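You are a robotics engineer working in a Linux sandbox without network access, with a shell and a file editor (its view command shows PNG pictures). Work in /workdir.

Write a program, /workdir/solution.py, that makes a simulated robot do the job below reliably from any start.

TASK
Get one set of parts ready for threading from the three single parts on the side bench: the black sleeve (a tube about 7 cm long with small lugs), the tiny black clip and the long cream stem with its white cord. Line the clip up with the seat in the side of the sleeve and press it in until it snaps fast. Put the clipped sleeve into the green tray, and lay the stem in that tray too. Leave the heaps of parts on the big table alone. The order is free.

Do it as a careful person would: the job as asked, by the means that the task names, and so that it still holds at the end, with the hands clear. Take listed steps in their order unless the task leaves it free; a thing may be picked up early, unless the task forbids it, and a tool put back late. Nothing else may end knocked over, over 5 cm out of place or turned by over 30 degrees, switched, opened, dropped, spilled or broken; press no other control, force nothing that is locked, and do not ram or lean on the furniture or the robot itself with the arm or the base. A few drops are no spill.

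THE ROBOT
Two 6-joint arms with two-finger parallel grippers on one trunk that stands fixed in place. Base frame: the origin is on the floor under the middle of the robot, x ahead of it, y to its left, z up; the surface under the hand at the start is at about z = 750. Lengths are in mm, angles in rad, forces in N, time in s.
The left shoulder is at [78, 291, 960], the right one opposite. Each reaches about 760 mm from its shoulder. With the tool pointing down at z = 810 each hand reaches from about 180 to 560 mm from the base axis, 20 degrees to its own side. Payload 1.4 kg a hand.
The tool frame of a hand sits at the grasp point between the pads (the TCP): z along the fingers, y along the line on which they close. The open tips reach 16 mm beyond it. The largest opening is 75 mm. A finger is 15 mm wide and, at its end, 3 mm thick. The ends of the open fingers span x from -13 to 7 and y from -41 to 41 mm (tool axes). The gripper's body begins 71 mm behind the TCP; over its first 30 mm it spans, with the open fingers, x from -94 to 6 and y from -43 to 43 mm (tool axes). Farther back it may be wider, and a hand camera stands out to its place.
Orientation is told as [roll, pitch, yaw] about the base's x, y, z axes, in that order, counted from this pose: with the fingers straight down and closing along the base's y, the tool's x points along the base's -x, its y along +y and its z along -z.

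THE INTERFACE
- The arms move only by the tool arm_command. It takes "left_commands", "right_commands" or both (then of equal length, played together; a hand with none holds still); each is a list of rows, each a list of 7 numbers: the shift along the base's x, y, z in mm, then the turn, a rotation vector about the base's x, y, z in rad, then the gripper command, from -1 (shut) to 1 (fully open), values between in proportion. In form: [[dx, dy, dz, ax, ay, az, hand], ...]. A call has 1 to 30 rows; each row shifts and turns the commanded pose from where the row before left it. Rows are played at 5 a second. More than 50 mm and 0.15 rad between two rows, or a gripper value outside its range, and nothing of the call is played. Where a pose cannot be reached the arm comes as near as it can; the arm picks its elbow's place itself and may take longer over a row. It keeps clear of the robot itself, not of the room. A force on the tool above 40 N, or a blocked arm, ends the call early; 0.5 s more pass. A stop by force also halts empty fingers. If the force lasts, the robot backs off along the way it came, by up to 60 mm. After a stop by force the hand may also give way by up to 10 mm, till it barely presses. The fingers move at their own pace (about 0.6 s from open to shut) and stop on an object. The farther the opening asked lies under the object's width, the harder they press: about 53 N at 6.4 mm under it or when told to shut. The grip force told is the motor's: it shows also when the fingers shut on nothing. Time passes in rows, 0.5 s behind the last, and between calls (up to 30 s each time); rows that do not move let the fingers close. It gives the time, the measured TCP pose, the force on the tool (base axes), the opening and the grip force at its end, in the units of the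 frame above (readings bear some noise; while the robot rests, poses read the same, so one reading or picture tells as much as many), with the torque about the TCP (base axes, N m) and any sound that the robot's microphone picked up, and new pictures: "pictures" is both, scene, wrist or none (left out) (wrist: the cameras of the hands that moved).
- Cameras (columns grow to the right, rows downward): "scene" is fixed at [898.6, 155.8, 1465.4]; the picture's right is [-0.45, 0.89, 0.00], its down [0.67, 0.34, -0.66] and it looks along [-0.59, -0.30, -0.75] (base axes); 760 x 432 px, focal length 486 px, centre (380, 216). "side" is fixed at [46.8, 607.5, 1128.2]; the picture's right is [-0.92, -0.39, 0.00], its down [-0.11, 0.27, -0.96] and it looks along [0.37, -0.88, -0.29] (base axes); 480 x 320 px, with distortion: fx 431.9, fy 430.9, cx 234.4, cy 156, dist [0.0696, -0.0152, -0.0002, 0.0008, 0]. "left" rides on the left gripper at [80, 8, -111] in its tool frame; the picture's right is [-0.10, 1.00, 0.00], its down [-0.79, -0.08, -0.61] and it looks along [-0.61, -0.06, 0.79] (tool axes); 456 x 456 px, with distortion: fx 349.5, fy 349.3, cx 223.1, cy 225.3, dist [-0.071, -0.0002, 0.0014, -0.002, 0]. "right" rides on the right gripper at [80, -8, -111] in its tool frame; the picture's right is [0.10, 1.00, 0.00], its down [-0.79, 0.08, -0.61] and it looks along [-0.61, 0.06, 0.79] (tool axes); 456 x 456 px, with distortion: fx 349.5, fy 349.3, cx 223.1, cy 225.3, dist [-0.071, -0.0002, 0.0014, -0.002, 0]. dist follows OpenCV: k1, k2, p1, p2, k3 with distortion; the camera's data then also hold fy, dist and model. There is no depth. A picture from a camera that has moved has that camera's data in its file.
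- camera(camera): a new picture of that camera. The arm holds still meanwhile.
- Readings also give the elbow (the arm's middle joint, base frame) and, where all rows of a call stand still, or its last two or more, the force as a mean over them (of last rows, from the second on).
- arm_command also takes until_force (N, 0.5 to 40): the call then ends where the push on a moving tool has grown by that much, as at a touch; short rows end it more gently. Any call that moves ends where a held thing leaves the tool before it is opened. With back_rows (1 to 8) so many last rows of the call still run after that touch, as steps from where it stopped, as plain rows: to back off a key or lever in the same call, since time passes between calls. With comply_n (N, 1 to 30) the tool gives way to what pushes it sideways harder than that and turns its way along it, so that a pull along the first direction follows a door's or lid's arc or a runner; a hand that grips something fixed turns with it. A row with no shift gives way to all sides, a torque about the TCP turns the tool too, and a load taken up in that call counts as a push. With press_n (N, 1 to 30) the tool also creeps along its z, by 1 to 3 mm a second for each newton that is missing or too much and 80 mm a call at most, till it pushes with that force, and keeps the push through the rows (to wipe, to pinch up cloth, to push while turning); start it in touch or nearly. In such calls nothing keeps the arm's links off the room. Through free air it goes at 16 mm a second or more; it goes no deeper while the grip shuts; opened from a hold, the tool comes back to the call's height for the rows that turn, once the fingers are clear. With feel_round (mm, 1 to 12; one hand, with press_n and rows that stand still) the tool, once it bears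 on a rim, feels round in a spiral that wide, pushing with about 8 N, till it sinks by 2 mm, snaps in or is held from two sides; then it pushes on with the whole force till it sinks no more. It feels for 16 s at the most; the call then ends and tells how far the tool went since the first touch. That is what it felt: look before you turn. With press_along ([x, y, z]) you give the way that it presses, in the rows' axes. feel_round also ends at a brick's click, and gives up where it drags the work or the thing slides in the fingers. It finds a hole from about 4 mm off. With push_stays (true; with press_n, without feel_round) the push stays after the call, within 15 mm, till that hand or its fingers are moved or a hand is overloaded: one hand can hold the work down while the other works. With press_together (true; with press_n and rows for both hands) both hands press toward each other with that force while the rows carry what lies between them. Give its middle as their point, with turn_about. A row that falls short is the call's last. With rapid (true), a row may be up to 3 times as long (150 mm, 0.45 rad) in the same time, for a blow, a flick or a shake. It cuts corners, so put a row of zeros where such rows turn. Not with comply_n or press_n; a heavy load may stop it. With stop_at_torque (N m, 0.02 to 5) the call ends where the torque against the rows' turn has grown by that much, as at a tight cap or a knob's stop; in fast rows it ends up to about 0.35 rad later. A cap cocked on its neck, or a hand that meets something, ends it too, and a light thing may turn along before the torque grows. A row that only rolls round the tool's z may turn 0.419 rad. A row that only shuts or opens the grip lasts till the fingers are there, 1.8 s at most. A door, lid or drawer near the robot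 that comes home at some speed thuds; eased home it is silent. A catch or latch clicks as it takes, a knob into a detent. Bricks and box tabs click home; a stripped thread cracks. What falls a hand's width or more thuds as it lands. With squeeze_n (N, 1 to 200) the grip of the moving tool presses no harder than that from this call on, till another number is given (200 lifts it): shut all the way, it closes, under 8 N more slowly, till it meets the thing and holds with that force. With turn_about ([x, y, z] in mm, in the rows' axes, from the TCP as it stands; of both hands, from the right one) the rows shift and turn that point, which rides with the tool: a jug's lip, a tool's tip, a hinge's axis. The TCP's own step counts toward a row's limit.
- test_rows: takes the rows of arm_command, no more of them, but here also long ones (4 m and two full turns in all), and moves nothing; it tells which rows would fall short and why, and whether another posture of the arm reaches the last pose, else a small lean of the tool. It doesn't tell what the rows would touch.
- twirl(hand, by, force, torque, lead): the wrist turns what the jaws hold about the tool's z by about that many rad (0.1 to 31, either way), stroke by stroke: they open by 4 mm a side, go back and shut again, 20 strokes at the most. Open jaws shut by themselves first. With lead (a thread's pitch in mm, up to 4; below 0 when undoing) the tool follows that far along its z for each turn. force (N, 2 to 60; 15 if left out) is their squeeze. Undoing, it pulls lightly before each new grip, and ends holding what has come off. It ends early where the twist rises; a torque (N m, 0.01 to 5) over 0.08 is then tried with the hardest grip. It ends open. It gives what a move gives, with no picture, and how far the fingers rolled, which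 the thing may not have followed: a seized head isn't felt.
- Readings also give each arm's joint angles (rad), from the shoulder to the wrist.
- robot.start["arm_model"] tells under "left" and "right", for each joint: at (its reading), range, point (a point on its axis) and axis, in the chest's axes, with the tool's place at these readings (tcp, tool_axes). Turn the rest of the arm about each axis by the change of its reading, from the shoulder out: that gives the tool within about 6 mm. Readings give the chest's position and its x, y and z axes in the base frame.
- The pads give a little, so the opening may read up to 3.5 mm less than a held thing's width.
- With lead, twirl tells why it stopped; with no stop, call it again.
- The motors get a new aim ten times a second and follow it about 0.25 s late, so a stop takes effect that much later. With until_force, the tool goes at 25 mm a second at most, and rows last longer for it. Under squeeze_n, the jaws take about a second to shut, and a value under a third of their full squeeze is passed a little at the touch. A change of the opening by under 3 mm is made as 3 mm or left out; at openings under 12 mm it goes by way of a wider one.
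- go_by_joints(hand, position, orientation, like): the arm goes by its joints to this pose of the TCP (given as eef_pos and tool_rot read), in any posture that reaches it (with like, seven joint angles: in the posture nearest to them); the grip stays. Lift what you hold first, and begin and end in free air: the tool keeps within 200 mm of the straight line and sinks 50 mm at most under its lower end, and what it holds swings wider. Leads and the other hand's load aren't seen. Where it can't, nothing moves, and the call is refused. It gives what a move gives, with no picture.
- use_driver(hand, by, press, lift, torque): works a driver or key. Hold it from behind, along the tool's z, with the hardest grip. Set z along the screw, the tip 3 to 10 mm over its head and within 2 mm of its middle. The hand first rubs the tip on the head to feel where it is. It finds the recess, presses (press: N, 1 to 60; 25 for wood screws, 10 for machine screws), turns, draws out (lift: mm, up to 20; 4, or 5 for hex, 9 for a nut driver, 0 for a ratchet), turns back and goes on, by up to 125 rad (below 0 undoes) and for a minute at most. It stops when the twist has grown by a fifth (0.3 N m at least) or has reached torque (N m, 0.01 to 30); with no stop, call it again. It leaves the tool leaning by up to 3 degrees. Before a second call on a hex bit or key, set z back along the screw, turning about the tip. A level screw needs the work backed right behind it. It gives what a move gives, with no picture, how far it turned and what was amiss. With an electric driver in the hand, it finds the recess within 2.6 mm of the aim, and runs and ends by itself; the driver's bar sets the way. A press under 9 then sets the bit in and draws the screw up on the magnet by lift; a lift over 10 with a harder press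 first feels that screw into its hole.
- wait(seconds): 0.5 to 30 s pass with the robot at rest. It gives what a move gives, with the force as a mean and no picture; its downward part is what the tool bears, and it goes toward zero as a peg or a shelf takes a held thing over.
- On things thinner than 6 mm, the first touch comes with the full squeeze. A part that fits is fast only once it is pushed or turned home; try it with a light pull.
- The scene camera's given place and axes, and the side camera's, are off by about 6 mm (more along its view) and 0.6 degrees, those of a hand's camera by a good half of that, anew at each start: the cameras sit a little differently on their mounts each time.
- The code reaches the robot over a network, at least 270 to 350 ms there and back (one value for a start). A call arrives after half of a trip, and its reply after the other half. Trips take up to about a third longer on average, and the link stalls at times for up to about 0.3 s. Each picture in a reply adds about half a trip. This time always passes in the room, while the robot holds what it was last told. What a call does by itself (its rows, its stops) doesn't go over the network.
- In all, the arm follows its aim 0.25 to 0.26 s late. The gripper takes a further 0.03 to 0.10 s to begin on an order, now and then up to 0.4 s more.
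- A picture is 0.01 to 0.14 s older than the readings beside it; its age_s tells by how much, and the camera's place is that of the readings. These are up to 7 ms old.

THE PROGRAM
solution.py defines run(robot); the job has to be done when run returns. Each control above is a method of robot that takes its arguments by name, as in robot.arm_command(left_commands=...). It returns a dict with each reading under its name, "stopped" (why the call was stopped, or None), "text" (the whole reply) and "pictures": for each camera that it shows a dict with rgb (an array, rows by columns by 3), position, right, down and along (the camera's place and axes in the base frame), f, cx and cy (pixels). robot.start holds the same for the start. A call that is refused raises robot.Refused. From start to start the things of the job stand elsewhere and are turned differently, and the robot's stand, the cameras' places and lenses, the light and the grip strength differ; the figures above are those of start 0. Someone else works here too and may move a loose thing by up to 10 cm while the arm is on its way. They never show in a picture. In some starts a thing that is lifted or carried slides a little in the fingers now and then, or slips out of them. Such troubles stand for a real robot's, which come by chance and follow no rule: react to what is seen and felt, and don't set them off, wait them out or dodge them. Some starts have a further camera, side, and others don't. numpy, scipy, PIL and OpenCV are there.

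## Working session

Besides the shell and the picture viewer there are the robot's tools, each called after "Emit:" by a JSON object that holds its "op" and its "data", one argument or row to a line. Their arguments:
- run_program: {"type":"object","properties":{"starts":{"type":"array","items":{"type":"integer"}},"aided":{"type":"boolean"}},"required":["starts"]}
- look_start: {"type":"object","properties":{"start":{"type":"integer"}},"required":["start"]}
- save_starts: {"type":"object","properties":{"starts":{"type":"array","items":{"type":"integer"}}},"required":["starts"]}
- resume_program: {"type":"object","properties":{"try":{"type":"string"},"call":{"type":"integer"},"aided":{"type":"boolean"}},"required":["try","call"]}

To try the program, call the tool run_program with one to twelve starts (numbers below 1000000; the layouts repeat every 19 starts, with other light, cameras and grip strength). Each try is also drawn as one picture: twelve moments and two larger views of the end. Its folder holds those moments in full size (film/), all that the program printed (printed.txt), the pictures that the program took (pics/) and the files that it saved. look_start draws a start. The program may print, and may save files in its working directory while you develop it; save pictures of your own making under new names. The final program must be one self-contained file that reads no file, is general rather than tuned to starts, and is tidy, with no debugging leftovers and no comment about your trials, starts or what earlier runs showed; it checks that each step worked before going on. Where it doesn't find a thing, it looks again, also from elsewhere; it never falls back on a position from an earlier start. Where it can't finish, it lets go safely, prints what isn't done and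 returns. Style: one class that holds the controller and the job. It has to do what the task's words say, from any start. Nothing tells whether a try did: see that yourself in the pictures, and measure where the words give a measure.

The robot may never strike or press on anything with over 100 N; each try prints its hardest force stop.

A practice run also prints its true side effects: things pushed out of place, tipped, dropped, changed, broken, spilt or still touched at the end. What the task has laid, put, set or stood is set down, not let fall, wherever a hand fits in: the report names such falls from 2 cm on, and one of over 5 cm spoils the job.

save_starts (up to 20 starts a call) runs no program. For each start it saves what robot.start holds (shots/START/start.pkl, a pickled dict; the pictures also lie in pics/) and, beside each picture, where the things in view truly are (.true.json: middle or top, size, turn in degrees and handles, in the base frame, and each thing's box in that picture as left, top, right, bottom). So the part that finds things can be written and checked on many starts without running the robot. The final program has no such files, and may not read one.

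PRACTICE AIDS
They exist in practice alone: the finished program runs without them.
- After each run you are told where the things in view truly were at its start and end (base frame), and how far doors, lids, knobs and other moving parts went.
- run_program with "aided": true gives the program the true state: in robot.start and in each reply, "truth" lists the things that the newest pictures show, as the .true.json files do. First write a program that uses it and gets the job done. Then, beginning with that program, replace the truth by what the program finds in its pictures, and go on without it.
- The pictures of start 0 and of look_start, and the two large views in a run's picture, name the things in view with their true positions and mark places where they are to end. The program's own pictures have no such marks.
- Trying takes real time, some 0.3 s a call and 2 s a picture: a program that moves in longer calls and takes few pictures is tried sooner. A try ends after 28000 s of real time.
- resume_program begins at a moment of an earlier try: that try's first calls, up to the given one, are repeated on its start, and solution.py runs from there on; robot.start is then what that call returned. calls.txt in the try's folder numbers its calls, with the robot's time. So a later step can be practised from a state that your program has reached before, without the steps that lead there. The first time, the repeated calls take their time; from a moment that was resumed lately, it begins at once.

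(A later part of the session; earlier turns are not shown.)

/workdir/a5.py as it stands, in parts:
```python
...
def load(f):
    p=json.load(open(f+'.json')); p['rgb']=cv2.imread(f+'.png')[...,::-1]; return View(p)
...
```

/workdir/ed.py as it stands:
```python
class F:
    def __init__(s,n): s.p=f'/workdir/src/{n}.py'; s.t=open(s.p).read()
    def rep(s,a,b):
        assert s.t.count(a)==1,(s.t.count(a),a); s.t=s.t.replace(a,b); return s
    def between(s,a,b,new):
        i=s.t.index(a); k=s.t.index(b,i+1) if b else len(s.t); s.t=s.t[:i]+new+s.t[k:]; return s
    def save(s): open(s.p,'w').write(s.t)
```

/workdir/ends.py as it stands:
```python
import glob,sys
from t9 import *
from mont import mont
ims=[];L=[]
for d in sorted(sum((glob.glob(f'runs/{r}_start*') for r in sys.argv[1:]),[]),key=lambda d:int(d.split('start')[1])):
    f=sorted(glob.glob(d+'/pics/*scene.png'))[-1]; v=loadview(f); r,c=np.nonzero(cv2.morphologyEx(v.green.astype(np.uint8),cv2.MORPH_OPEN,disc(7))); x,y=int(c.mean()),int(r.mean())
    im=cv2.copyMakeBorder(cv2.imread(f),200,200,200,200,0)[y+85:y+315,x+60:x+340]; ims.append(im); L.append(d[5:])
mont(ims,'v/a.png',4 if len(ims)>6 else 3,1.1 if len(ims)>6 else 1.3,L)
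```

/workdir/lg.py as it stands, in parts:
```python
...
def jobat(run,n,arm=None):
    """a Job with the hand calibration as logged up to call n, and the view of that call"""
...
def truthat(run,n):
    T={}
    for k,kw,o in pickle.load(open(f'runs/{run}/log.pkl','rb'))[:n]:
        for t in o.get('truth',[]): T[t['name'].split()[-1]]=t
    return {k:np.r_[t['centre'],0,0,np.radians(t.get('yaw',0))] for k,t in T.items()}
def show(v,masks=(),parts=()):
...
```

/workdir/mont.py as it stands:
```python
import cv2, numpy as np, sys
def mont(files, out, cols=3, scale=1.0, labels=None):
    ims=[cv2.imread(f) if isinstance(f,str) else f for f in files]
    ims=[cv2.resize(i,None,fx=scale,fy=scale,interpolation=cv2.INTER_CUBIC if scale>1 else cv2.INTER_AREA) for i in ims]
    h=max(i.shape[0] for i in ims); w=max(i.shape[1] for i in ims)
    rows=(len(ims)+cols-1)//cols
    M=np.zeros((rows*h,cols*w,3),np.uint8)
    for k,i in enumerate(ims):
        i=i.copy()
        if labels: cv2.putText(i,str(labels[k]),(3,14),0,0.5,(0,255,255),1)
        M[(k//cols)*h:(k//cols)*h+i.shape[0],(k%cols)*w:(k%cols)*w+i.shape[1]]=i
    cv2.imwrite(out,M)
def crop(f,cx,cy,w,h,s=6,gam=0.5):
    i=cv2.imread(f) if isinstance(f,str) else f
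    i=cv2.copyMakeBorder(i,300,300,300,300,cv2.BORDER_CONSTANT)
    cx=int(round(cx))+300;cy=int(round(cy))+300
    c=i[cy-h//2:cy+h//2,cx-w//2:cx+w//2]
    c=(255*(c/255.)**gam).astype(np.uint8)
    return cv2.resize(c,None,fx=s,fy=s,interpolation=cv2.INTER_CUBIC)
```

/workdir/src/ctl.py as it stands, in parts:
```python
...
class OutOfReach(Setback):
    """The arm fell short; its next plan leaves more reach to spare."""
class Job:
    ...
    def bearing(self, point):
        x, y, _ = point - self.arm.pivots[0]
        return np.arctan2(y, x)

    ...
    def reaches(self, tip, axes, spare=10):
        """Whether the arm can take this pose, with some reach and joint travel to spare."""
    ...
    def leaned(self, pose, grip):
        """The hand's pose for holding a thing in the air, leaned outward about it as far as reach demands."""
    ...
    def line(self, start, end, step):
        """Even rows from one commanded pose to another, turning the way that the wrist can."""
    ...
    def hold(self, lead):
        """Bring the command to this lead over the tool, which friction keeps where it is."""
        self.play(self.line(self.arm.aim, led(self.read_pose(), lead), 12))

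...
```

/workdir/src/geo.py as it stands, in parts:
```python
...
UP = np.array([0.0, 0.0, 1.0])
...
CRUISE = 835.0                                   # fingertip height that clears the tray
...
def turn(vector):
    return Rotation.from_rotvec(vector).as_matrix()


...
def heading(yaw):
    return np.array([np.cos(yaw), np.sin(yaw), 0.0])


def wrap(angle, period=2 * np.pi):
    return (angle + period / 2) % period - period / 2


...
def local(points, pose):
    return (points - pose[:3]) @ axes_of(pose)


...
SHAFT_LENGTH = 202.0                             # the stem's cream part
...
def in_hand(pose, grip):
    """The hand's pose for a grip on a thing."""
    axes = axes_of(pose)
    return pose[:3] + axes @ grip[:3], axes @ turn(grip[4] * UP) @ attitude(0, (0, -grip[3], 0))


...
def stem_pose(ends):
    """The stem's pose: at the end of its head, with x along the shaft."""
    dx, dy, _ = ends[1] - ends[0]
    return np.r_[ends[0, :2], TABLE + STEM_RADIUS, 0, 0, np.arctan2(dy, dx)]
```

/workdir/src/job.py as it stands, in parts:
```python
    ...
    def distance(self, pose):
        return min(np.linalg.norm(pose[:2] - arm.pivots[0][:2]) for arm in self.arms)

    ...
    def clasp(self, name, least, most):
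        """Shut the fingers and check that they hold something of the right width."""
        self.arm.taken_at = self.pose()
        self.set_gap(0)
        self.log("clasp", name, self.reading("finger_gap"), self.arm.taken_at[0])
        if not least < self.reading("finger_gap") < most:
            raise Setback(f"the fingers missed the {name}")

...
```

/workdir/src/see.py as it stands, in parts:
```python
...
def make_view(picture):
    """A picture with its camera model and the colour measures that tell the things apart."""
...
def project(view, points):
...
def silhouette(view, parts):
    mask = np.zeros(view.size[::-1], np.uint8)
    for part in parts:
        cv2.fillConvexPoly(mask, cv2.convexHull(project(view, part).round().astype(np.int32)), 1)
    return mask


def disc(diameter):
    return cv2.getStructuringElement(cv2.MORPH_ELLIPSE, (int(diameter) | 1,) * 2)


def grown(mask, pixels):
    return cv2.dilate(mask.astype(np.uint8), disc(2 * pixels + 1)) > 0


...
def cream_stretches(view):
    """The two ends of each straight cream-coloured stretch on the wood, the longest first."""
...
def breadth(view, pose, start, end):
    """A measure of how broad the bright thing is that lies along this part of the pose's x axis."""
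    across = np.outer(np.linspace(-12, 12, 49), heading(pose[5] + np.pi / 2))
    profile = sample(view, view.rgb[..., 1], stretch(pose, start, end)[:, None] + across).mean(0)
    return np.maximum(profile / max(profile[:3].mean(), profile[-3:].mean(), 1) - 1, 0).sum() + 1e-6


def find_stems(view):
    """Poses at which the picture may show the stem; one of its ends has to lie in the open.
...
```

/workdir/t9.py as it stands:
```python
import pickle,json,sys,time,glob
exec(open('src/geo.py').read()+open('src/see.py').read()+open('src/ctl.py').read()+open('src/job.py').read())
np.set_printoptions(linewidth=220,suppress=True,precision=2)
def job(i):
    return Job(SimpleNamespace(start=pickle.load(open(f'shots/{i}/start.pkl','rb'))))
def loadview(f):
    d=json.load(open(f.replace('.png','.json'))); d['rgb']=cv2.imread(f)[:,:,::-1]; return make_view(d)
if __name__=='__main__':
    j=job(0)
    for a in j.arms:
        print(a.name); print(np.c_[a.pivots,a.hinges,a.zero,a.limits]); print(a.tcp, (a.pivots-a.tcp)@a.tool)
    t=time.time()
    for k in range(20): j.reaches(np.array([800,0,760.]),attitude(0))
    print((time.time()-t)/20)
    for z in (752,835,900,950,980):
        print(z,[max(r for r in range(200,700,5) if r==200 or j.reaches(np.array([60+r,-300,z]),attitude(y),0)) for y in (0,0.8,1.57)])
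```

Emit:
{"op": "run_program", "data": {
  "starts": [5,6,101,102,103,104,105,106,107,108,109,110],
  "aided": true
}}

```text
start 5: the program ran to its end; ended at 386 s after 242 calls; force stops 0; side effects: none; picture: runs/042_start5/film.png
truly, at the start (base frame, mm): spare black sleeve middle [394.0, 142.0, 758.0], turned -62.0 degrees; green tray middle [525.0, -173.0, 776.0], turned 2.0 degrees; spare stem middle [389.0, -74.0, 754.0], turned 10.0 degrees; stem's tied cord middle [289.0, -191.0, 752.0]; loose clip middle [280.0, 70.0, 752.0], turned 180.0 degrees
truly, at the end (base frame, mm): spare black sleeve middle [599.0, -115.0, 762.0], turned -92.0 degrees; green tray middle [539.0, -180.0, 772.0], turned 1.0 degrees; spare stem middle [533.0, -194.0, 758.0], turned 94.0 degrees; white tip middle [524.0, -80.0, 757.0], turned to -4.3 degrees (shut 0.0, open 90.0); stem's tied cord middle [589.0, -303.0, 755.0]
truly, parts that move: white tip turns from 0 (shut) to 90 (open) degrees: -1.2 at the start, -79.7 to -1.2 on the way, -4.3 at the end
  [92] stopped in row 8 (right hand): the held thing left the tool; the commanded pose is now the measured one
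Setback: stopped in row 8 (right hand): the held thing left the tool; the commanded pose is now the measured one.
   at [92]
  [183] heard: snap
Setback: the sleeve is out of reach.
   at [199]
Setback: the sleeve is out of reach.
   at [205]
Done.

start 6: the program ran to its end; ended at 332 s after 215 calls; force stops 0; side effects: none; picture: runs/042_start6/film.png
truly, at the start (base frame, mm): spare black sleeve middle [256.0, -53.0, 758.0], turned 83.0 degrees; green tray middle [520.0, -176.0, 776.0], turned 3.0 degrees; spare stem middle [383.0, -76.0, 754.0], turned 7.0 degrees; loose clip middle [280.0, 70.0, 752.0], turned 180.0 degrees; stem's tied cord middle [245.0, -162.0, 760.0]
truly, at the end (base frame, mm): spare black sleeve middle [552.0, -253.0, 762.0], turned 94.0 degrees; green tray middle [526.0, -175.0, 772.0], turned 3.0 degrees; spare stem middle [494.0, -156.0, 758.0], turned 93.0 degrees; stem's tied cord middle [481.0, -275.0, 757.0]; loose clip middle [552.0, -251.0, 771.0], turned 93.0 degrees; white tip middle [480.0, -46.0, 757.0], turned to 43.2 degrees (shut 0.0, open 90.0)
truly, parts that move: white tip turns from 0 (shut) to 90 (open) degrees: -0.1 at the start, -0.1 to 43.6 on the way, 43.2 at the end
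  [167] heard: snap
Done.

start 101: the program ran to its end; ended at 345 s after 215 calls; force stops 0; side effects: none; picture: runs/042_start101/film.png
truly, at the start (base frame, mm): spare black sleeve middle [256.0, -53.0, 758.0], turned 83.0 degrees; green tray middle [520.0, -176.0, 776.0], turned 3.0 degrees; spare stem middle [383.0, -76.0, 754.0], turned 7.0 degrees; loose clip middle [280.0, 70.0, 752.0], turned 180.0 degrees; stem's tied cord middle [245.0, -162.0, 760.0]
truly, at the end (base frame, mm): spare black sleeve middle [559.0, -252.0, 762.0], turned -86.0 degrees; green tray middle [524.0, -180.0, 772.0], turned 3.0 degrees; spare stem middle [496.0, -183.0, 758.0], turned -87.0 degrees; white tip middle [493.0, -295.0, 757.0], turned to -35.6 degrees (shut 0.0, open 90.0); loose clip middle [559.0, -254.0, 771.0], turned -87.0 degrees; stem's tied cord middle [491.0, -99.0, 756.0]
truly, parts that move: white tip turns from 0 (shut) to 90 (open) degrees: 0.6 at the start, -35.6 to 1.3 on the way, -35.6 at the end
  [170] heard: snap
Done.

start 102: the program ran to its end; ended at 389 s after 248 calls; force stops 0; side effects: none; picture: runs/042_start102/film.png
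truly, at the start (base frame, mm): spare black sleeve middle [367.0, -20.0, 758.0], turned -142.0 degrees; green tray middle [623.0, 126.0, 776.0], turned 92.0 degrees; spare stem middle [524.0, -11.0, 754.0], turned 100.0 degrees; loose clip middle [380.0, -120.0, 752.0], turned -90.0 degrees; stem's tied cord middle [641.0, -110.0, 752.0]
truly, at the end (base frame, mm): spare black sleeve middle [549.0, 187.0, 762.0], turned 0.0 degrees; green tray middle [624.0, 201.0, 772.0], turned 88.0 degrees; spare stem middle [620.0, 233.0, 758.0], turned 178.0 degrees; white tip middle [506.0, 238.0, 757.0], turned to -2.4 degrees (shut 0.0, open 90.0); loose clip middle [551.0, 187.0, 771.0], turned 0.0 degrees
truly, parts that move: white tip turns from 0 (shut) to 90 (open) degrees: -4.4 at the start, -4.4 to -2.4 on the way, -2.4 at the end
  [5] MOVED tray [623.0, 126.0, 776.0] [623.0, 157.0, 776.0]
  [6] MOVED tray [623.0, 157.0, 776.0] [622.0, 195.0, 775.0]
Setback: the tray has been moved.
   at [13]
Setback: the fingers missed the stem.
   at [55]
Setback: the fingers missed the stem.
   at [75]
  [201] heard: snap
Done.

start 103: the program ran to its end; ended at 324 s after 212 calls; force stops 0; side effects: none; picture: runs/042_start103/film.png
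truly, at the start (base frame, mm): spare black sleeve middle [400.0, 204.0, 758.0], turned 168.0 degrees; green tray middle [575.0, -73.0, 776.0], turned 2.0 degrees; spare stem middle [439.0, 26.0, 754.0], turned 10.0 degrees; loose clip middle [330.0, 170.0, 752.0], turned 180.0 degrees; stem's tied cord middle [339.0, -91.0, 752.0]
truly, at the end (base frame, mm): spare black sleeve middle [630.0, -18.0, 762.0], turned 93.0 degrees; green tray middle [578.0, -77.0, 772.0], turned 2.0 degrees; spare stem middle [556.0, -80.0, 759.0], turned 91.0 degrees
truly, parts that move: white tip turns from 0 (shut) to 90 (open) degrees: -1.2 at the start, -90 to -1.2 on the way, -1.2 at the end
  [28] MOVED tray [553.0, -172.0, 784.0] [554.0, -171.0, 772.0]
  [172] heard: snap
Done.

start 104: the program ran to its end; ended at 312 s after 193 calls; force stops 0; side effects: none; picture: runs/042_start104/film.png
truly, at the start (base frame, mm): spare black sleeve middle [288.0, -89.0, 758.0], turned -64.0 degrees; green tray middle [575.0, -223.0, 776.0], turned 2.0 degrees; spare stem middle [439.0, -124.0, 754.0], turned 10.0 degrees; loose clip middle [330.0, 20.0, 752.0], turned 180.0 degrees; stem's tied cord middle [339.0, -241.0, 752.0]
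truly, at the end (base frame, mm): spare black sleeve middle [611.0, -314.0, 762.0], turned -91.0 degrees; green tray middle [576.0, -228.0, 772.0], turned 1.0 degrees; spare stem middle [544.0, -248.0, 759.0], turned -88.0 degrees; white tip middle [549.0, -362.0, 757.0], turned to -1.2 degrees (shut 0.0, open 90.0); stem's tied cord middle [533.0, -129.0, 758.0]; loose clip middle [611.0, -316.0, 771.0], turned -91.0 degrees
truly, parts that move: white tip turns from 0 (shut) to 90 (open) degrees: -1.2 at the start, -90 to -1.2 on the way, -1.2 at the end
  [155] heard: snap
Done.

start 105: the program ran to its end; ended at 352 s after 225 calls; force stops 0; side effects: none; picture: runs/042_start105/film.png
truly, at the start (base frame, mm): spare black sleeve middle [265.0, -5.0, 758.0], turned 52.0 degrees; green tray middle [525.0, -173.0, 776.0], turned 2.0 degrees; spare stem middle [389.0, -74.0, 754.0], turned 10.0 degrees; loose clip middle [280.0, 70.0, 752.0], turned 180.0 degrees; stem's tied cord middle [289.0, -191.0, 752.0]
truly, at the end (base frame, mm): spare black sleeve middle [565.0, -277.0, 763.0], turned 89.0 degrees; green tray middle [539.0, -232.0, 772.0], turned 1.0 degrees; spare stem middle [513.0, -217.0, 759.0], turned 92.0 degrees; loose clip middle [565.0, -275.0, 772.0], turned -91.0 degrees; stem's tied cord middle [554.0, -302.0, 756.0]
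truly, parts that move: white tip turns from 0 (shut) to 90 (open) degrees: -1.2 at the start, -81.4 to -1.2 on the way, -1.2 at the end
  [5] MOVED tray [525.0, -173.0, 776.0] [536.0, -229.0, 776.0]
Setback: the tray has been moved.
   at [13]
  [183] heard: snap
Done.

start 106: the program ran to its end; ended at 308 s after 201 calls; force stops 0; side effects: none; picture: runs/042_start106/film.png
truly, at the start (base frame, mm): spare black sleeve middle [382.0, -16.0, 758.0], turned 28.0 degrees; green tray middle [623.0, 125.0, 776.0], turned 92.0 degrees; spare stem middle [524.0, -11.0, 754.0], turned 100.0 degrees; loose clip middle [380.0, -120.0, 752.0], turned -90.0 degrees; stem's tied cord middle [641.0, -111.0, 752.0]
truly, at the end (base frame, mm): spare black sleeve middle [560.0, 104.0, 762.0], turned 2.0 degrees; green tray middle [625.0, 127.0, 772.0], turned 92.0 degrees; spare stem middle [633.0, 161.0, 759.0], turned -177.0 degrees; white tip middle [519.0, 154.0, 757.0], turned to -1.2 degrees (shut 0.0, open 90.0); loose clip middle [562.0, 104.0, 771.0], turned -178.0 degrees
truly, parts that move: white tip turns from 0 (shut) to 90 (open) degrees: -1.2 at the start, -72.2 to -0 on the way, -1.2 at the end
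  [156] heard: snap
Done.

start 107: the program ran to its end; ended at 327 s after 211 calls; force stops 0; side effects: none; picture: runs/042_start107/film.png
truly, at the start (base frame, mm): spare black sleeve middle [420.0, 150.0, 758.0], turned 7.0 degrees; green tray middle [575.0, -73.0, 776.0], turned 2.0 degrees; spare stem middle [439.0, 26.0, 754.0], turned 10.0 degrees; stem's tied cord middle [339.0, -91.0, 752.0]; loose clip middle [330.0, 170.0, 752.0], turned 180.0 degrees
truly, at the end (base frame, mm): spare black sleeve middle [643.0, -9.0, 762.0], turned -92.0 degrees; green tray middle [580.0, -72.0, 772.0], turned 1.0 degrees; spare stem middle [554.0, -64.0, 759.0], turned 91.0 degrees
truly, parts that move: white tip turns from 0 (shut) to 90 (open) degrees: -1.2 at the start, -87.6 to -1.1 on the way, -1.2 at the end
  [25] MOVED tray [558.0, -171.0, 785.0] [558.0, -171.0, 772.0]
  [172] heard: snap
Done.

start 108: the program ran to its end; ended at 516 s after 338 calls; force stops 0; side effects: none; picture: runs/042_start108/film.png
truly, at the start (base frame, mm): spare black sleeve middle [384.0, 51.0, 758.0], turned -85.0 degrees; green tray middle [525.0, -173.0, 776.0], turned 2.0 degrees; spare stem middle [389.0, -74.0, 754.0], turned 10.0 degrees; loose clip middle [280.0, 70.0, 752.0], turned 180.0 degrees; stem's tied cord middle [289.0, -191.0, 752.0]
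truly, at the end (base frame, mm): spare black sleeve middle [564.0, -186.0, 762.0], turned -85.0 degrees; green tray middle [527.0, -179.0, 772.0], turned 1.0 degrees; spare stem middle [498.0, -168.0, 759.0], turned -88.0 degrees; white tip middle [501.0, -282.0, 757.0], turned to -1.2 degrees (shut 0.0, open 90.0); loose clip middle [565.0, -188.0, 771.0], turned 95.0 degrees; stem's tied cord middle [511.0, 13.0, 769.0]
truly, parts that move: white tip turns from 0 (shut) to 90 (open) degrees: -1.2 at the start, -69.9 to -0.9 on the way, -1.2 at the end
Setback: the arm cannot lift so high.
   at [53]
Setback: the arm cannot lift so high.
   at [80]
Setback: the arm cannot lift so high.
   at [107]
Setback: the arm cannot lift so high.
   at [134]
  [293] heard: snap
Done.

start 109: the program ran to its end; ended at 334 s after 226 calls; force stops 0; side effects: none; picture: runs/042_start109/film.png
truly, at the start (base frame, mm): spare black sleeve middle [332.0, 80.0, 758.0], turned -102.0 degrees; green tray middle [525.0, -173.0, 776.0], turned 2.0 degrees; spare stem middle [389.0, -74.0, 754.0], turned 10.0 degrees; loose clip middle [280.0, 70.0, 752.0], turned 180.0 degrees; stem's tied cord middle [289.0, -191.0, 752.0]
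truly, at the end (base frame, mm): spare black sleeve middle [565.0, -183.0, 762.0], turned -85.0 degrees; green tray middle [535.0, -231.0, 772.0], turned 2.0 degrees; spare stem middle [505.0, -230.0, 759.0], turned 94.0 degrees; white tip middle [497.0, -116.0, 757.0], turned to -1.2 degrees (shut 0.0, open 90.0); stem's tied cord middle [559.0, -309.0, 756.0]; loose clip middle [565.0, -185.0, 771.0], turned 95.0 degrees
truly, parts that move: white tip turns from 0 (shut) to 90 (open) degrees: -0.9 at the start, -81 to 11.6 on the way, -1.2 at the end
  [5] MOVED tray [525.0, -173.0, 776.0] [532.0, -227.0, 776.0]
Setback: the tray has been moved.
   at [13]
  [179] heard: snap
Done.

start 110: the program ran to its end; ended at 375 s after 246 calls; force stops 0; side effects: none; picture: runs/042_start110/film.png
truly, at the start (base frame, mm): spare black sleeve middle [439.0, 100.0, 758.0], turned 50.0 degrees; green tray middle [525.0, -123.0, 776.0], turned 2.0 degrees; spare stem middle [389.0, -24.0, 754.0], turned 10.0 degrees; stem's tied cord middle [289.0, -141.0, 752.0]; loose clip middle [280.0, 120.0, 752.0], turned 180.0 degrees
truly, at the end (base frame, mm): spare black sleeve middle [553.0, -189.0, 763.0], turned 91.0 degrees; green tray middle [528.0, -127.0, 772.0], turned 1.0 degrees; spare stem middle [498.0, -142.0, 759.0], turned 89.0 degrees; stem's tied cord middle [546.0, -215.0, 756.0]; loose clip middle [553.0, -187.0, 772.0], turned -89.0 degrees; white tip middle [500.0, -28.0, 757.0], turned to -1.2 degrees (shut 0.0, open 90.0)
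truly, parts that move: white tip turns from 0 (shut) to 90 (open) degrees: -1.2 at the start, -82.9 to -1.2 on the way, -1.2 at the end
  [170] heard: snap
Done.
```

```bash
cd /workdir; python3 ends.py 042; grep -E "stem|cord|walls|SETB" runs/042_start108/more.txt | grep -v " left the" | cut -c1-200; echo; grep -E "stem|cord|walls|SETB" runs/042_start102/more.txt | grep -v " left the"| cut -c1-200; grep -E "cord out|walls" runs/042*/more.txt | cut -c6-120
```

```text
[4] r search stem 0 [281.5 -99.4 753.5   0.    0.    0.2]
[32] r search stem 0 [279.7 -98.8 753.5   0.    0.    0.2]
[41] r stem [508.1 -49.8 753.5   0.    0.    3.3]
[41] r stem plan [170.    0.   -3.    0.    3.1] [ 470.  -187.   756.     0.     0.     4.7]
[50] r clasp stem 5. [340.2 -75.8 753.1]
[53] SETBACK the arm cannot lift so high
[65] r search stem 0 [ 279.9 -100.3  753.5    0.     0.     0.2]
[68] r stem [541.6 -40.3 753.5   0.    0.    3.3]
[68] r stem plan [170.    0.   -3.    0.    3.1] [ 470.  -186.9  756.     0.     0.     4.7]
[77] r clasp stem 5. [375.8 -68.7 753. ]
[80] SETBACK the arm cannot lift so high
[92] r search stem 0 [280.7 -99.2 753.5   0.    0.    0.2]
[95] r stem [507.4 -44.5 753.5   0.    0.    3.3]
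[95] r stem plan [170.    0.   -3.    0.    3.1] [ 469.9 -187.2  756.     0.     0.     4.7]
[104] r clasp stem 5. [340.  -76.4 753. ]
[107] SETBACK the arm cannot lift so high
[119] r search stem 0 [ 280.6 -101.2  753.5    0.     0.     0.2]
[122] r stem [507.5 -48.  753.5   0.    0.    3.3]
[122] r stem plan [170.    0.   -3.    0.    3.1] [ 469.8 -187.1  756.     0.     0.     4.7]
[131] r clasp stem 5. [341.7 -79.  752.9]
[134] SETBACK the arm cannot lift so high
[146] r search stem 0 [ 283.1 -103.8  753.5    0.     0.     0.2]
[149] r stem [509.5 -49.3 753.5   0.    0.    3.3]
[149] r stem plan [170.    0.   -3.    0.2   3.1] [ 476.8 -371.   756.     0.     0.     1.6]
[159] r clasp stem 5. [341.2 -79.2 755.6]
[167] r walls [ 3.  -3.1  0.   0.   0.  -0. ]
[169] r cord out
[175] r walls [ 3.1 -4.2  0.   0.   0.  -0. ]
[177] r cord out
[183] r walls [ 3.2 -4.2  0.   0.   0.  -0. ]
[192] r stowed stem True
[326] r walls [16.3  3.7  0.   0.   0.   0.1]

[4] r search stem 0 [ 546.9 -104.9  753.5    0.     0.     1.7]
[13] SETBACK the tray has been moved
[17] r search stem 0 [ 546.8 -104.9  753.5    0.     0.     1.7]
[42] r search stem 0 [ 537.3 -105.   753.5    0.     0.     1.7]
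[45] l stem [ 525.5 -116.7  753.5    0.     0.     1.7]
[45] l stem plan [170.    0.   -3.    0.5   3.1] [659.8 281.  756.    0.    0.    3.1]
[55] l clasp stem 0. [510.6  52.3 757.7]
[55] SETBACK the fingers missed the stem
[61] r search stem 0 [ 553.2 -103.2  753.5    0.     0.     1.8]
[65] l stem [ 541.5 -112.6  753.5    0.     0.     1.8]
[65] l stem plan [170.    0.   -3.    0.5   3.1] [659.8 281.  756.    0.    0.    3.1]
[75] l clasp stem 0. [519.7  49.3 758.9]
[75] SETBACK the fingers missed the stem
[81] r search stem 0 [ 555.  -102.7  753.5    0.     0.     1.7]
[85] l stem [ 542.7 -114.2  753.5    0.     0.     1.7]
[85] l stem plan [170.    0.   -3.    0.5   3.1] [659.8 281.  756.    0.    0.    3.1]
[95] l clasp stem 4.8 [521.8  52.1 754.8]
[103] l walls [ 0.1 -4.8  0.   0.   0.  -0. ]
[113] l stowed stem True
[234] l walls [-3.5 -4.5  0.   0.   0.   0. ]
042_start101/more.txt:[58] r walls [-0.9  0.2  0.   0.   0.   0. ]
042_start101/more.txt:[203] r walls [12.  0.  0.  0.  0.  0.]
042_start102/more.txt:[103] l walls [ 0.1 -4.8  0.   0.   0.  -0. ]
042_start102/more.txt:[234] l walls [-3.5 -4.5  0.   0.   0.   0. ]
042_start103/more.txt:[60] r walls [-3.7  1.5  0.   0.   0.  -0. ]
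042_start103/more.txt:[200] l walls [-3.7 -7.9  0.   0.   0.   0. ]
042_start104/more.txt:[52] r walls [-2.1 -3.3  0.   0.   0.   0. ]
042_start104/more.txt:[181] r walls [2.8 3.6 0.  0.  0.  0. ]
042_start105/more.txt:[64] r walls [ 1.8  1.5  0.   0.   0.  -0. ]
042_start105/more.txt:[66] r cord out
042_start105/more.txt:[72] r walls [ 3.7 -0.3  0.   0.   0.  -0. ]
042_start105/more.txt:[211] r walls [ 4.1  0.4  0.   0.   0.  -0. ]
042_start106/more.txt:[54] l walls [-0.1 -8.1  0.   0.   0.  -0. ]
042_start106/more.txt:[189] l walls [-1.  -7.8  0.   0.   0.  -0. ]
042_start107/more.txt:[58] r walls [ 1.1  4.5  0.   0.   0.  -0. ]
042_start107/more.txt:[199] l walls [  2.3 -14.1   0.    0.    0.    0. ]
042_start108/more.txt:[167] r walls [ 3.  -3.1  0.   0.   0.  -0. ]
042_start108/more.txt:[169] r cord out
042_start108/more.txt:[175] r walls [ 3.1 -4.2  0.   0.   0.  -0. ]
042_start108/more.txt:[177] r cord out
042_start108/more.txt:[183] r walls [ 3.2 -4.2  0.   0.   0.  -0. ]
042_start108/more.txt:[326] r walls [16.3  3.7  0.   0.   0.   0.1]
042_start109/more.txt:[68] r walls [-0.6  8.6  0.   0.   0.  -0. ]
042_start109/more.txt:[214] r walls [14.   4.8  0.   0.   0.   0.1]
042_start110/more.txt:[60] r walls [ -5.8 -17.7   0.    0.    0.   -0. ]
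042_start110/more.txt:[196] l walls None
042_start110/more.txt:[234] r walls [ 0.4 -2.5  0.   0.   0.  -0. ]
042_start5/more.txt:[59] r walls [11.3  0.1  0.   0.   0.  -0. ]
042_start5/more.txt:[229] l walls [18.9  9.3  0.   0.   0.  -0. ]
042_start6/more.txt:[60] r walls [2.  5.2 0.  0.  0.  0. ]
042_start6/more.txt:[201] r walls [ 2.8 -7.7  0.   0.   0.   0. ]
```

View /workdir/v/a.png

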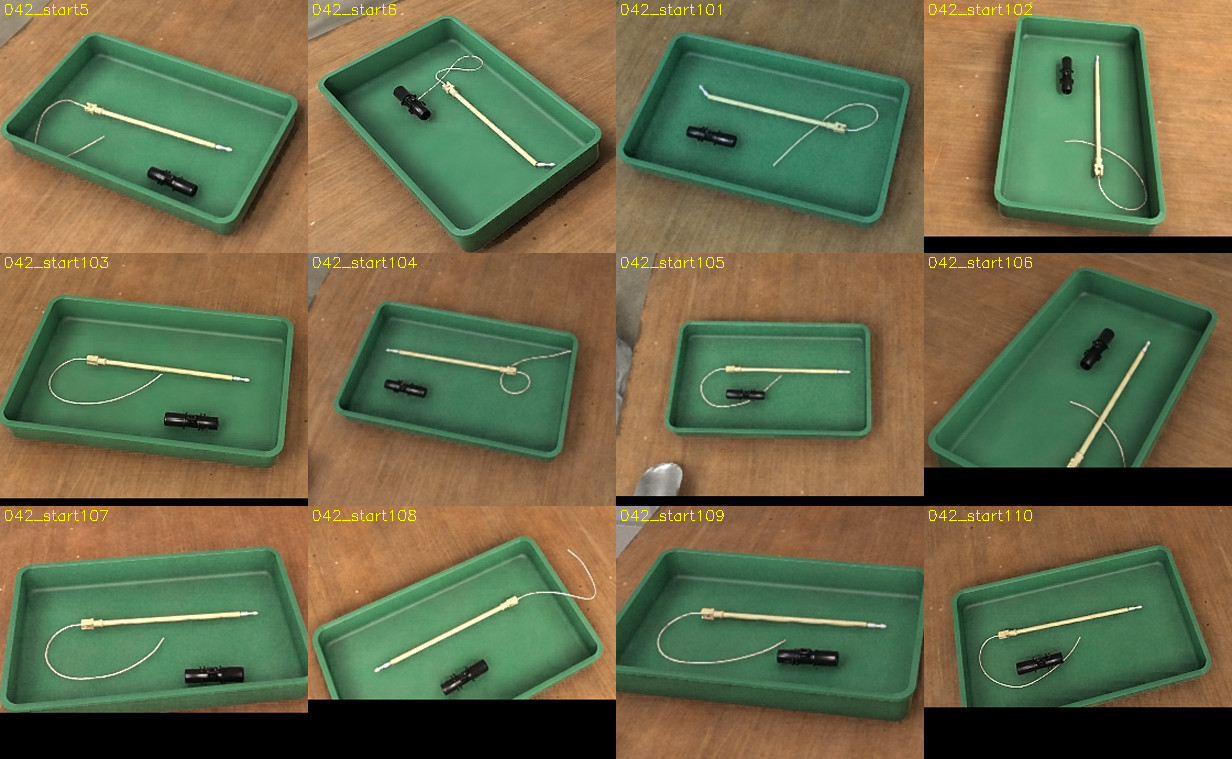

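```bash
cd /workdir && cat > q6.py <<'E'
import pickle,sys
run,a,b,arm=sys.argv[1],int(sys.argv[2]),int(sys.argv[3]),sys.argv[4]; names=sys.argv[5:]
log=pickle.load(open(f'/workdir/runs/{run}/log.pkl','rb'))
for n,(k,kw,o) in enumerate(log[a-1:b],a):
    if k=='camera': print(n,'camera',kw['camera']); continue
    T={t['name'].split()[-1]:t for t in o.get('truth',[])}
    rows=next(v for kk,v in kw.items() if kk.endswith('commands')); s=[round(sum(r[i] for r in rows),1) for i in range(3)]
    print(n,len(rows),s,o.get(arm+'_eef_pos'),o.get(arm+'_finger_gap'),o.get(arm+'_force'),[(x,T[x]['centre'],T[x].get('yaw'),T[x].get('tilt')) for x in names if x in T])
E
python3 q6.py 042_start102 46 56 left stem; python3 q6.py 042_start102 89 96 left stem; cat > q1.py <<'E'
from lg import *
ims=[]
for run,n in (('042_start108',41),('042_start108',68),('042_start102',49),('042_start102',45)):
    j,v=jobat(run,n)
    im=show(v,[silhouette(v,v.hidden)])
    for e in cream_stretches(v):
        p=project(v,e).round().astype(int); cv2.line(im,tuple(p[0].tolist()),tuple(p[1].tolist()),(255,0,255),1); print(run,n,e.ravel())
        shaft=min(np.linalg.norm(e[1]-e[0])-25,35)
        for pose in (stem_pose(e),stem_pose(e[::-1])): print('  ',[round(breadth(v,pose,*r),2) for r in((-18,-5),(3,22),(shaft,shaft+20))])
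    print(find_stems(v))
    ims.append(im)
mont(ims,'v/a.png',2,1.2)
E
python3 q1.py
```

```text
46 4 [0.0, 0.0, 0.0] [489.5, 107.9, 857.1] 33.9 [-0.6, 0.2, 0.3] [('stem', [516.0, -12.0, 754.0], 98.0, 0)]
47 5 [12.8, -48.2, -24.1] [497.1, 61.1, 823.0] 33.9 [3.7, -2.4, -0.6] [('stem', [516.0, -12.0, 754.0], 98.0, 0)]
48 1 [5.0, -1.9, -24.5] [506.2, 55.5, 811.5] 33.9 [1.1, -0.3, 1.9] [('stem', [516.0, -12.0, 754.0], 98.0, 0)]
49 1 [-4.1, 3.7, -13.0] [501.0, 59.4, 797.2] 33.9 [-2.3, 0.6, 1.5] [('stem', [516.0, -12.0, 754.0], 98.0, 0)]
50 camera left
51 2 [4.3, 0.3, -14.7] [502.6, 61.3, 781.3] 33.9 [-1.8, 0.2, 1.3] [('stem', [516.0, -12.0, 754.0], 98.0, 0)]
52 5 [0.0, 0.0, -19.2] [503.9, 61.2, 769.9] 33.9 [-4.5, 0.9, 5.3] [('stem', [516.0, -12.0, 754.0], 98.0, 0)]
53 1 [1.3, -0.1, 7.8] [504.5, 61.2, 771.0] 33.9 [-6.2, 2.1, 1.0] [('stem', [516.0, -12.0, 754.0], 98.0, 0)]
54 1 [1.2, -0.7, 5.9] [508.9, 59.7, 775.7] 33.9 [5.2, -2.6, -1.0] [('stem', [516.0, -12.0, 754.0], 98.0, 0)]
55 4 [0.0, 0.0, 0.0] [510.5, 57.8, 777.8] 0.0 [-0.2, -0.2, 2.0] [('stem', [526.0, -11.0, 754.0], 102.0, 0)]
56 4 [0.0, 0.0, 0.0] [510.2, 58.8, 777.2] 30.0 [-0.2, -0.5, 0.2] [('stem', [526.0, -11.0, 754.0], 102.0, 0)]
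89 camera left
90 3 [6.3, 0.9, -17.6] [518.2, 61.2, 792.4] 34.7 [-9.6, 3.6, 1.5] [('stem', [531.0, -10.0, 754.0], 100.0, 0)]
91 2 [0.0, 0.4, -9.9] [518.0, 61.2, 782.4] 34.7 [-4.7, 0.9, 1.5] [('stem', [531.0, -10.0, 754.0], 100.0, 0)]
92 6 [0.0, 0.0, -20.4] [517.3, 61.5, 769.9] 34.7 [-2.0, 1.0, 5.3] [('stem', [531.0, -10.0, 754.0], 100.0, 0)]
93 1 [-0.7, 0.3, 7.9] [517.3, 61.6, 770.3] 34.7 [-7.0, 2.8, 2.3] [('stem', [531.0, -10.0, 754.0], 100.0, 0)]
94 1 [1.2, -0.6, 6.2] [519.9, 59.5, 772.8] 34.7 [6.6, -2.5, -0.9] [('stem', [531.0, -10.0, 754.0], 100.0, 0)]
95 4 [0.0, 0.0, 0.0] [518.0, 61.2, 771.8] 4.8 [-3.2, 0.7, 0.1] [('stem', [531.0, -10.0, 754.0], 100.0, 0)]
96 5 [1.8, -1.0, 32.4] [517.9, 62.9, 791.9] 4.8 [-5.7, 0.4, -1.6] [('stem', [531.0, -9.0, 773.0], 100.0, 1)]
042_start108 41 [459.22 -56.74 753.5  308.15 -78.24 753.5 ]
   [np.float64(3.18), np.float64(3.85), np.float64(4.46)]
   [np.float64(5.86), np.float64(3.15), np.float64(2.87)]
[array([508.14, -49.78, 753.5 ,   0.  ,   0.  ,   3.28])]
042_start108 68 [461.17 -53.81 753.5  342.39 -73.75 753.5 ]
   [np.float64(2.64), np.float64(3.6), np.float64(4.38)]
   [np.float64(2.72), np.float64(2.91), np.float64(4.16)]
[array([541.6 , -40.31, 753.5 ,   0.  ,   0.  ,   3.31])]Traceback (most recent call last):
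  File "/workdir/q1.py", line 4, in <module>
    j,v=jobat(run,n)
        ~~~~~^^^^^^^
  File "/workdir/lg.py", line 19, in jobat
    cam=log[n-1][1]['camera']
        ~~~~~~~~~~~^^^^^^^^^^
KeyError: 'camera'
```

View /workdir/v/a.png

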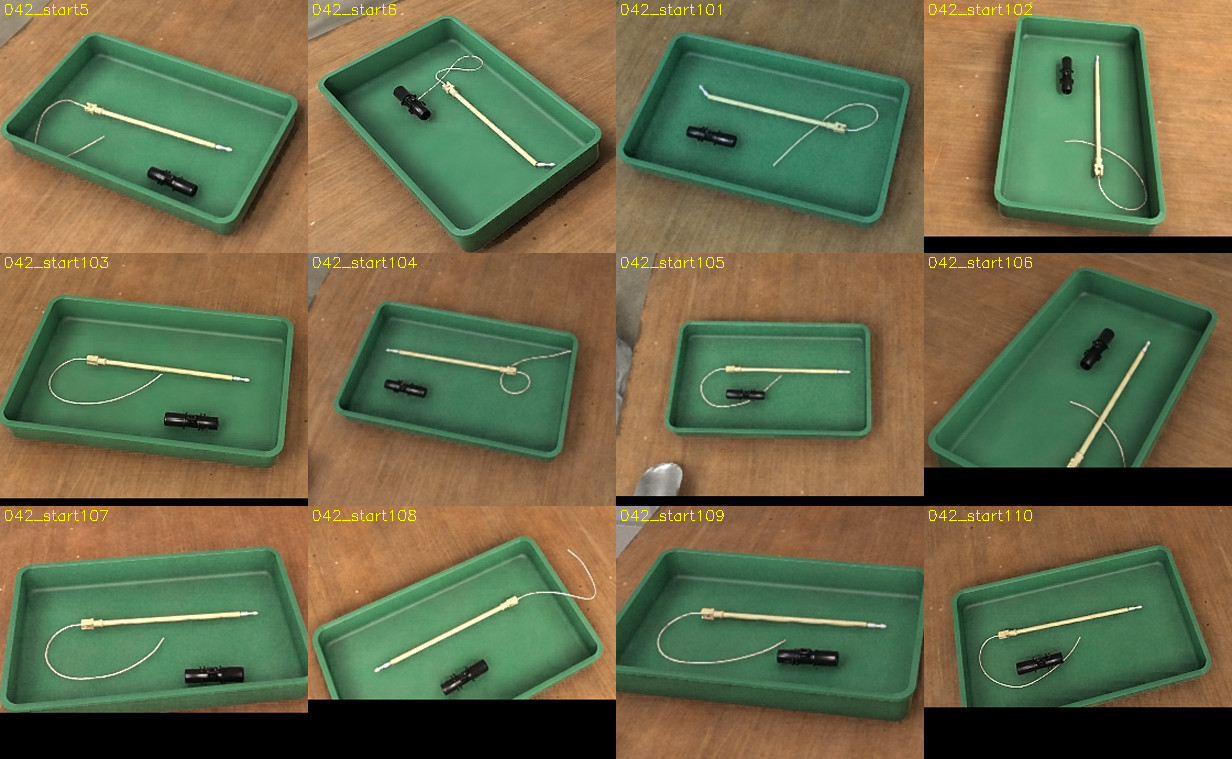

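```bash
cd /workdir && sed -i "s/('042_start102',49)/('042_start102',50)/" q1.py && python3 q1.py | tail -12
```

```text
042_start108 68 [461.17 -53.81 753.5  342.39 -73.75 753.5 ]
   [np.float64(2.64), np.float64(3.6), np.float64(4.38)]
   [np.float64(2.72), np.float64(2.91), np.float64(4.16)]
[array([541.6 , -40.31, 753.5 ,   0.  ,   0.  ,   3.31])]
042_start102 50 [ 532.02 -128.58  753.5   502.72   83.45  753.5 ]
   [np.float64(0.35), np.float64(11.86), np.float64(7.13)]
   [np.float64(4.74), np.float64(6.37), np.float64(8.86)]
[array([ 532.02, -128.58,  753.5 ,    0.  ,    0.  ,    1.71])]
042_start102 45 [518.23 -60.38 753.5  499.71  83.61 753.5 ]
   [np.float64(7.03), np.float64(9.53), np.float64(9.92)]
   [np.float64(5.17), np.float64(6.52), np.float64(7.92)]
[array([ 525.48, -116.74,  753.5 ,    0.  ,    0.  ,    1.7 ])]
```

View /workdir/v/a.png

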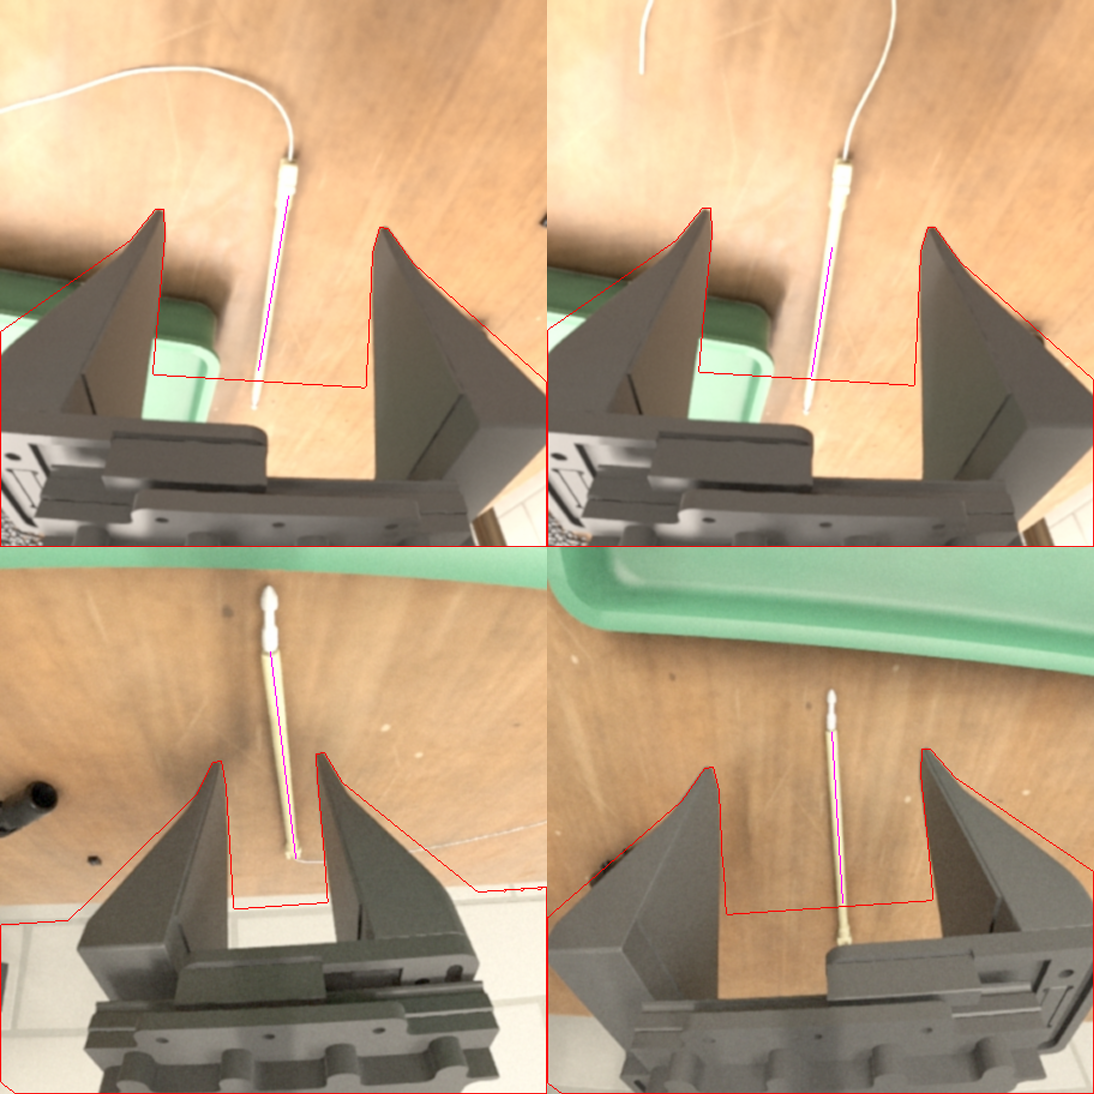

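```bash
cd /workdir && python3 - <<'E'
from ed import F
s=F('see')
s.rep('''    bright, yellow = (cv2.morphologyEx(cv2.GaussianBlur(image, (0, 0), max(0.5, scale)), cv2.MORPH_TOPHAT,
                                       disc(22 * scale)) for image in (view.bright, view.yellow))
    mask = (bright > 0.17) & (yellow > 0.045) & ~grown(silhouette(view, view.hidden) | view.green, 2)
''','''    bright, yellow, blue = (
        cv2.morphologyEx(cv2.GaussianBlur(image, (0, 0), max(0.5, scale)), cv2.MORPH_TOPHAT, disc(22 * scale))
        for image in (view.bright, view.yellow, np.log(view.rgb[..., 2] + 8)))
    glare = cv2.morphologyEx(np.uint8((view.rgb[..., 1] > 238) & (blue > 0.1)), cv2.MORPH_OPEN, disc(4 * scale + 1))
    mask = ((bright > 0.17) & (yellow > 0.045) | (glare > 0)) & ~grown(silhouette(view, view.hidden) | view.green, 2)
''')
s.rep('''                turned = pose + np.r_[SHAFT_LENGTH * heading(pose[5]), 0, 0, np.pi]
                verdicts.append((abs(headness), pose if headness > 0 else turned))
''','''                verdicts.append((abs(headness), pose if headness > 0 else end_for_end(pose)))
''')
s.save()
g=F('geo'); g.t+='''

def end_for_end(stem):
    return stem + np.r_[SHAFT_LENGTH * heading(stem[5]), 0, 0, np.pi]
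'''; g.save()
j=F('job')
j.rep('''        stem = stems[0]
''','''        stem = stems[0] if np.cos(stems[0][5] - stem[5]) > 0 else end_for_end(stems[0])
''')
j.rep('''        self.hold((self.arm.lead + self.arm.rising) / 2)
        self.clasp("stem"''','''        self.clasp("stem"''')
j.rep('''        self.hold((self.arm.lead + self.arm.rising) / 2)
        self.clasp("sleeve"''','''        self.clasp("sleeve"''')
j.rep("cost + 3000 * (1","cost + 6000 * (1")
j.save()
c=F('ctl')
c.between('    def leaned(self','    # ------------------------------------------------------------ motion','''    def leaned(self, pose, grip):
        """The hand's pose for holding a thing in the air: leaned outward about it, or lower, as reach demands."""
        tip, axes = in_hand(pose, grip)
        for drop, angle in itertools.product((0, 40, 80, 120), np.arange(0, 1.25, 0.1)):
            lean = turn(angle * heading(self.bearing(tip) - np.pi / 2))
            hand = pose[:3] + lean @ (tip - pose[:3]) - drop * UP, lean @ axes
            if hand[0][2] > min(tip[2], CRUISE) - 1 and self.reaches(*hand, 25):
                return hand
        raise OutOfReach("the arm cannot lift so high")

''')
c.save()
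E
cat > t17.py <<'E'
# stem finder on run pictures under exposure changes
from lg import *
import re,sys
from multiprocessing import Pool
np.set_printoptions(precision=0,suppress=True)
def regain(v,g):
    rgb=(v.rgb*g).clip(0,255); w=make_view(dict(right=v.axes[:,0],down=v.axes[:,1],along=v.axes[:,2],f=v.matrix[0,0],fy=v.matrix[1,1],cx=v.matrix[0,2],cy=v.matrix[1,2],dist=v.lens,position=v.eye,rgb=rgb)); w.hidden=v.hidden; return w
def one(d):
    run=d[5:]; out=[]; log=pickle.load(open(d+'/log.pkl','rb')); cnt=0
    for l in open(d+'/more.txt'):
        m=re.match(r'\[(\d+)\] \w (search stem|stem \[|stem None|stem$|clasp stem)',l)
        if not m: continue
        n=int(m[1])
        while log[n-1][0]!='camera': n-=1
        j,v0=jobat(run,n); T=truthat(run,n)['stem']; head=T[:3]-101*heading(T[5]); cnt+=1
        for g in (0.6,1,1.15,1.3):
            v=regain(v0,g) if g!=1 else v0
            if m[2]=='clasp stem':
                ok=any(abs(local(T[:3],stem_pose(e))[1])<35 and abs(wrap(stem_pose(e)[5]-T[5],np.pi))<0.2 for e in cream_stretches(v))
                if not ok: out.append(f'{run} {n} take g{g} NONE')
                continue
            st=[s for s in find_stems(v) if j.distance(s)<780 and s[0]>190]
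            if not st: out.append(f'{run} {n} {m[2]} g{g} NONE'); continue
            s=st[0]; rev=np.cos(s[5]-T[5])<0
            if rev: s=end_for_end(s)
            e=local(s[:3],np.r_[head,0,0,T[5]])[:2]
            if (rev and m[2]=='search stem') or abs(e[0])>38 or abs(e[1])>45: out.append(f'{run} {n} {m[2]} g{g} rev{rev} {e} sat{(v.rgb[...,1][v.wood].mean()):.0f}')
    return out,cnt
if __name__=='__main__':
    R=Pool(2).map(one,sorted(sum((glob.glob(f'runs/{r}_start*') for r in sys.argv[1:]),[])))
    for o,c in R:
        for l in o: print(l)
    print(sum(c for o,c in R),'views')
E
python3 t17.py 041 042
```

```text
041_start100 4 search stem g0.6 NONE
041_start100 4 search stem g1 NONE
041_start100 4 search stem g1.15 NONE
041_start100 4 search stem g1.3 revFalse [ 476. -407.] sat157
041_start100 32 search stem g0.6 NONE
041_start100 32 search stem g1 NONE
041_start100 32 search stem g1.15 NONE
041_start100 32 search stem g1.3 revFalse [ 476. -407.] sat158
041_start143 37 search stem g0.6 NONE
041_start143 37 search stem g1 NONE
041_start143 37 search stem g1.15 NONE
041_start143 37 search stem g1.3 NONE
042_start102 4 search stem g1.3 revFalse [-140.    1.] sat179
042_start102 17 search stem g1.3 revTrue [116.  -8.] sat178
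042_start102 42 search stem g1.3 revTrue [124.  -5.] sat178
042_start102 61 search stem g1.3 revTrue [87. -8.] sat178
042_start108 41 stem [ g0.6 revTrue [60.  8.] sat98
042_start108 68 stem [ g0.6 revTrue [61.  9.] sat99
135 views
```

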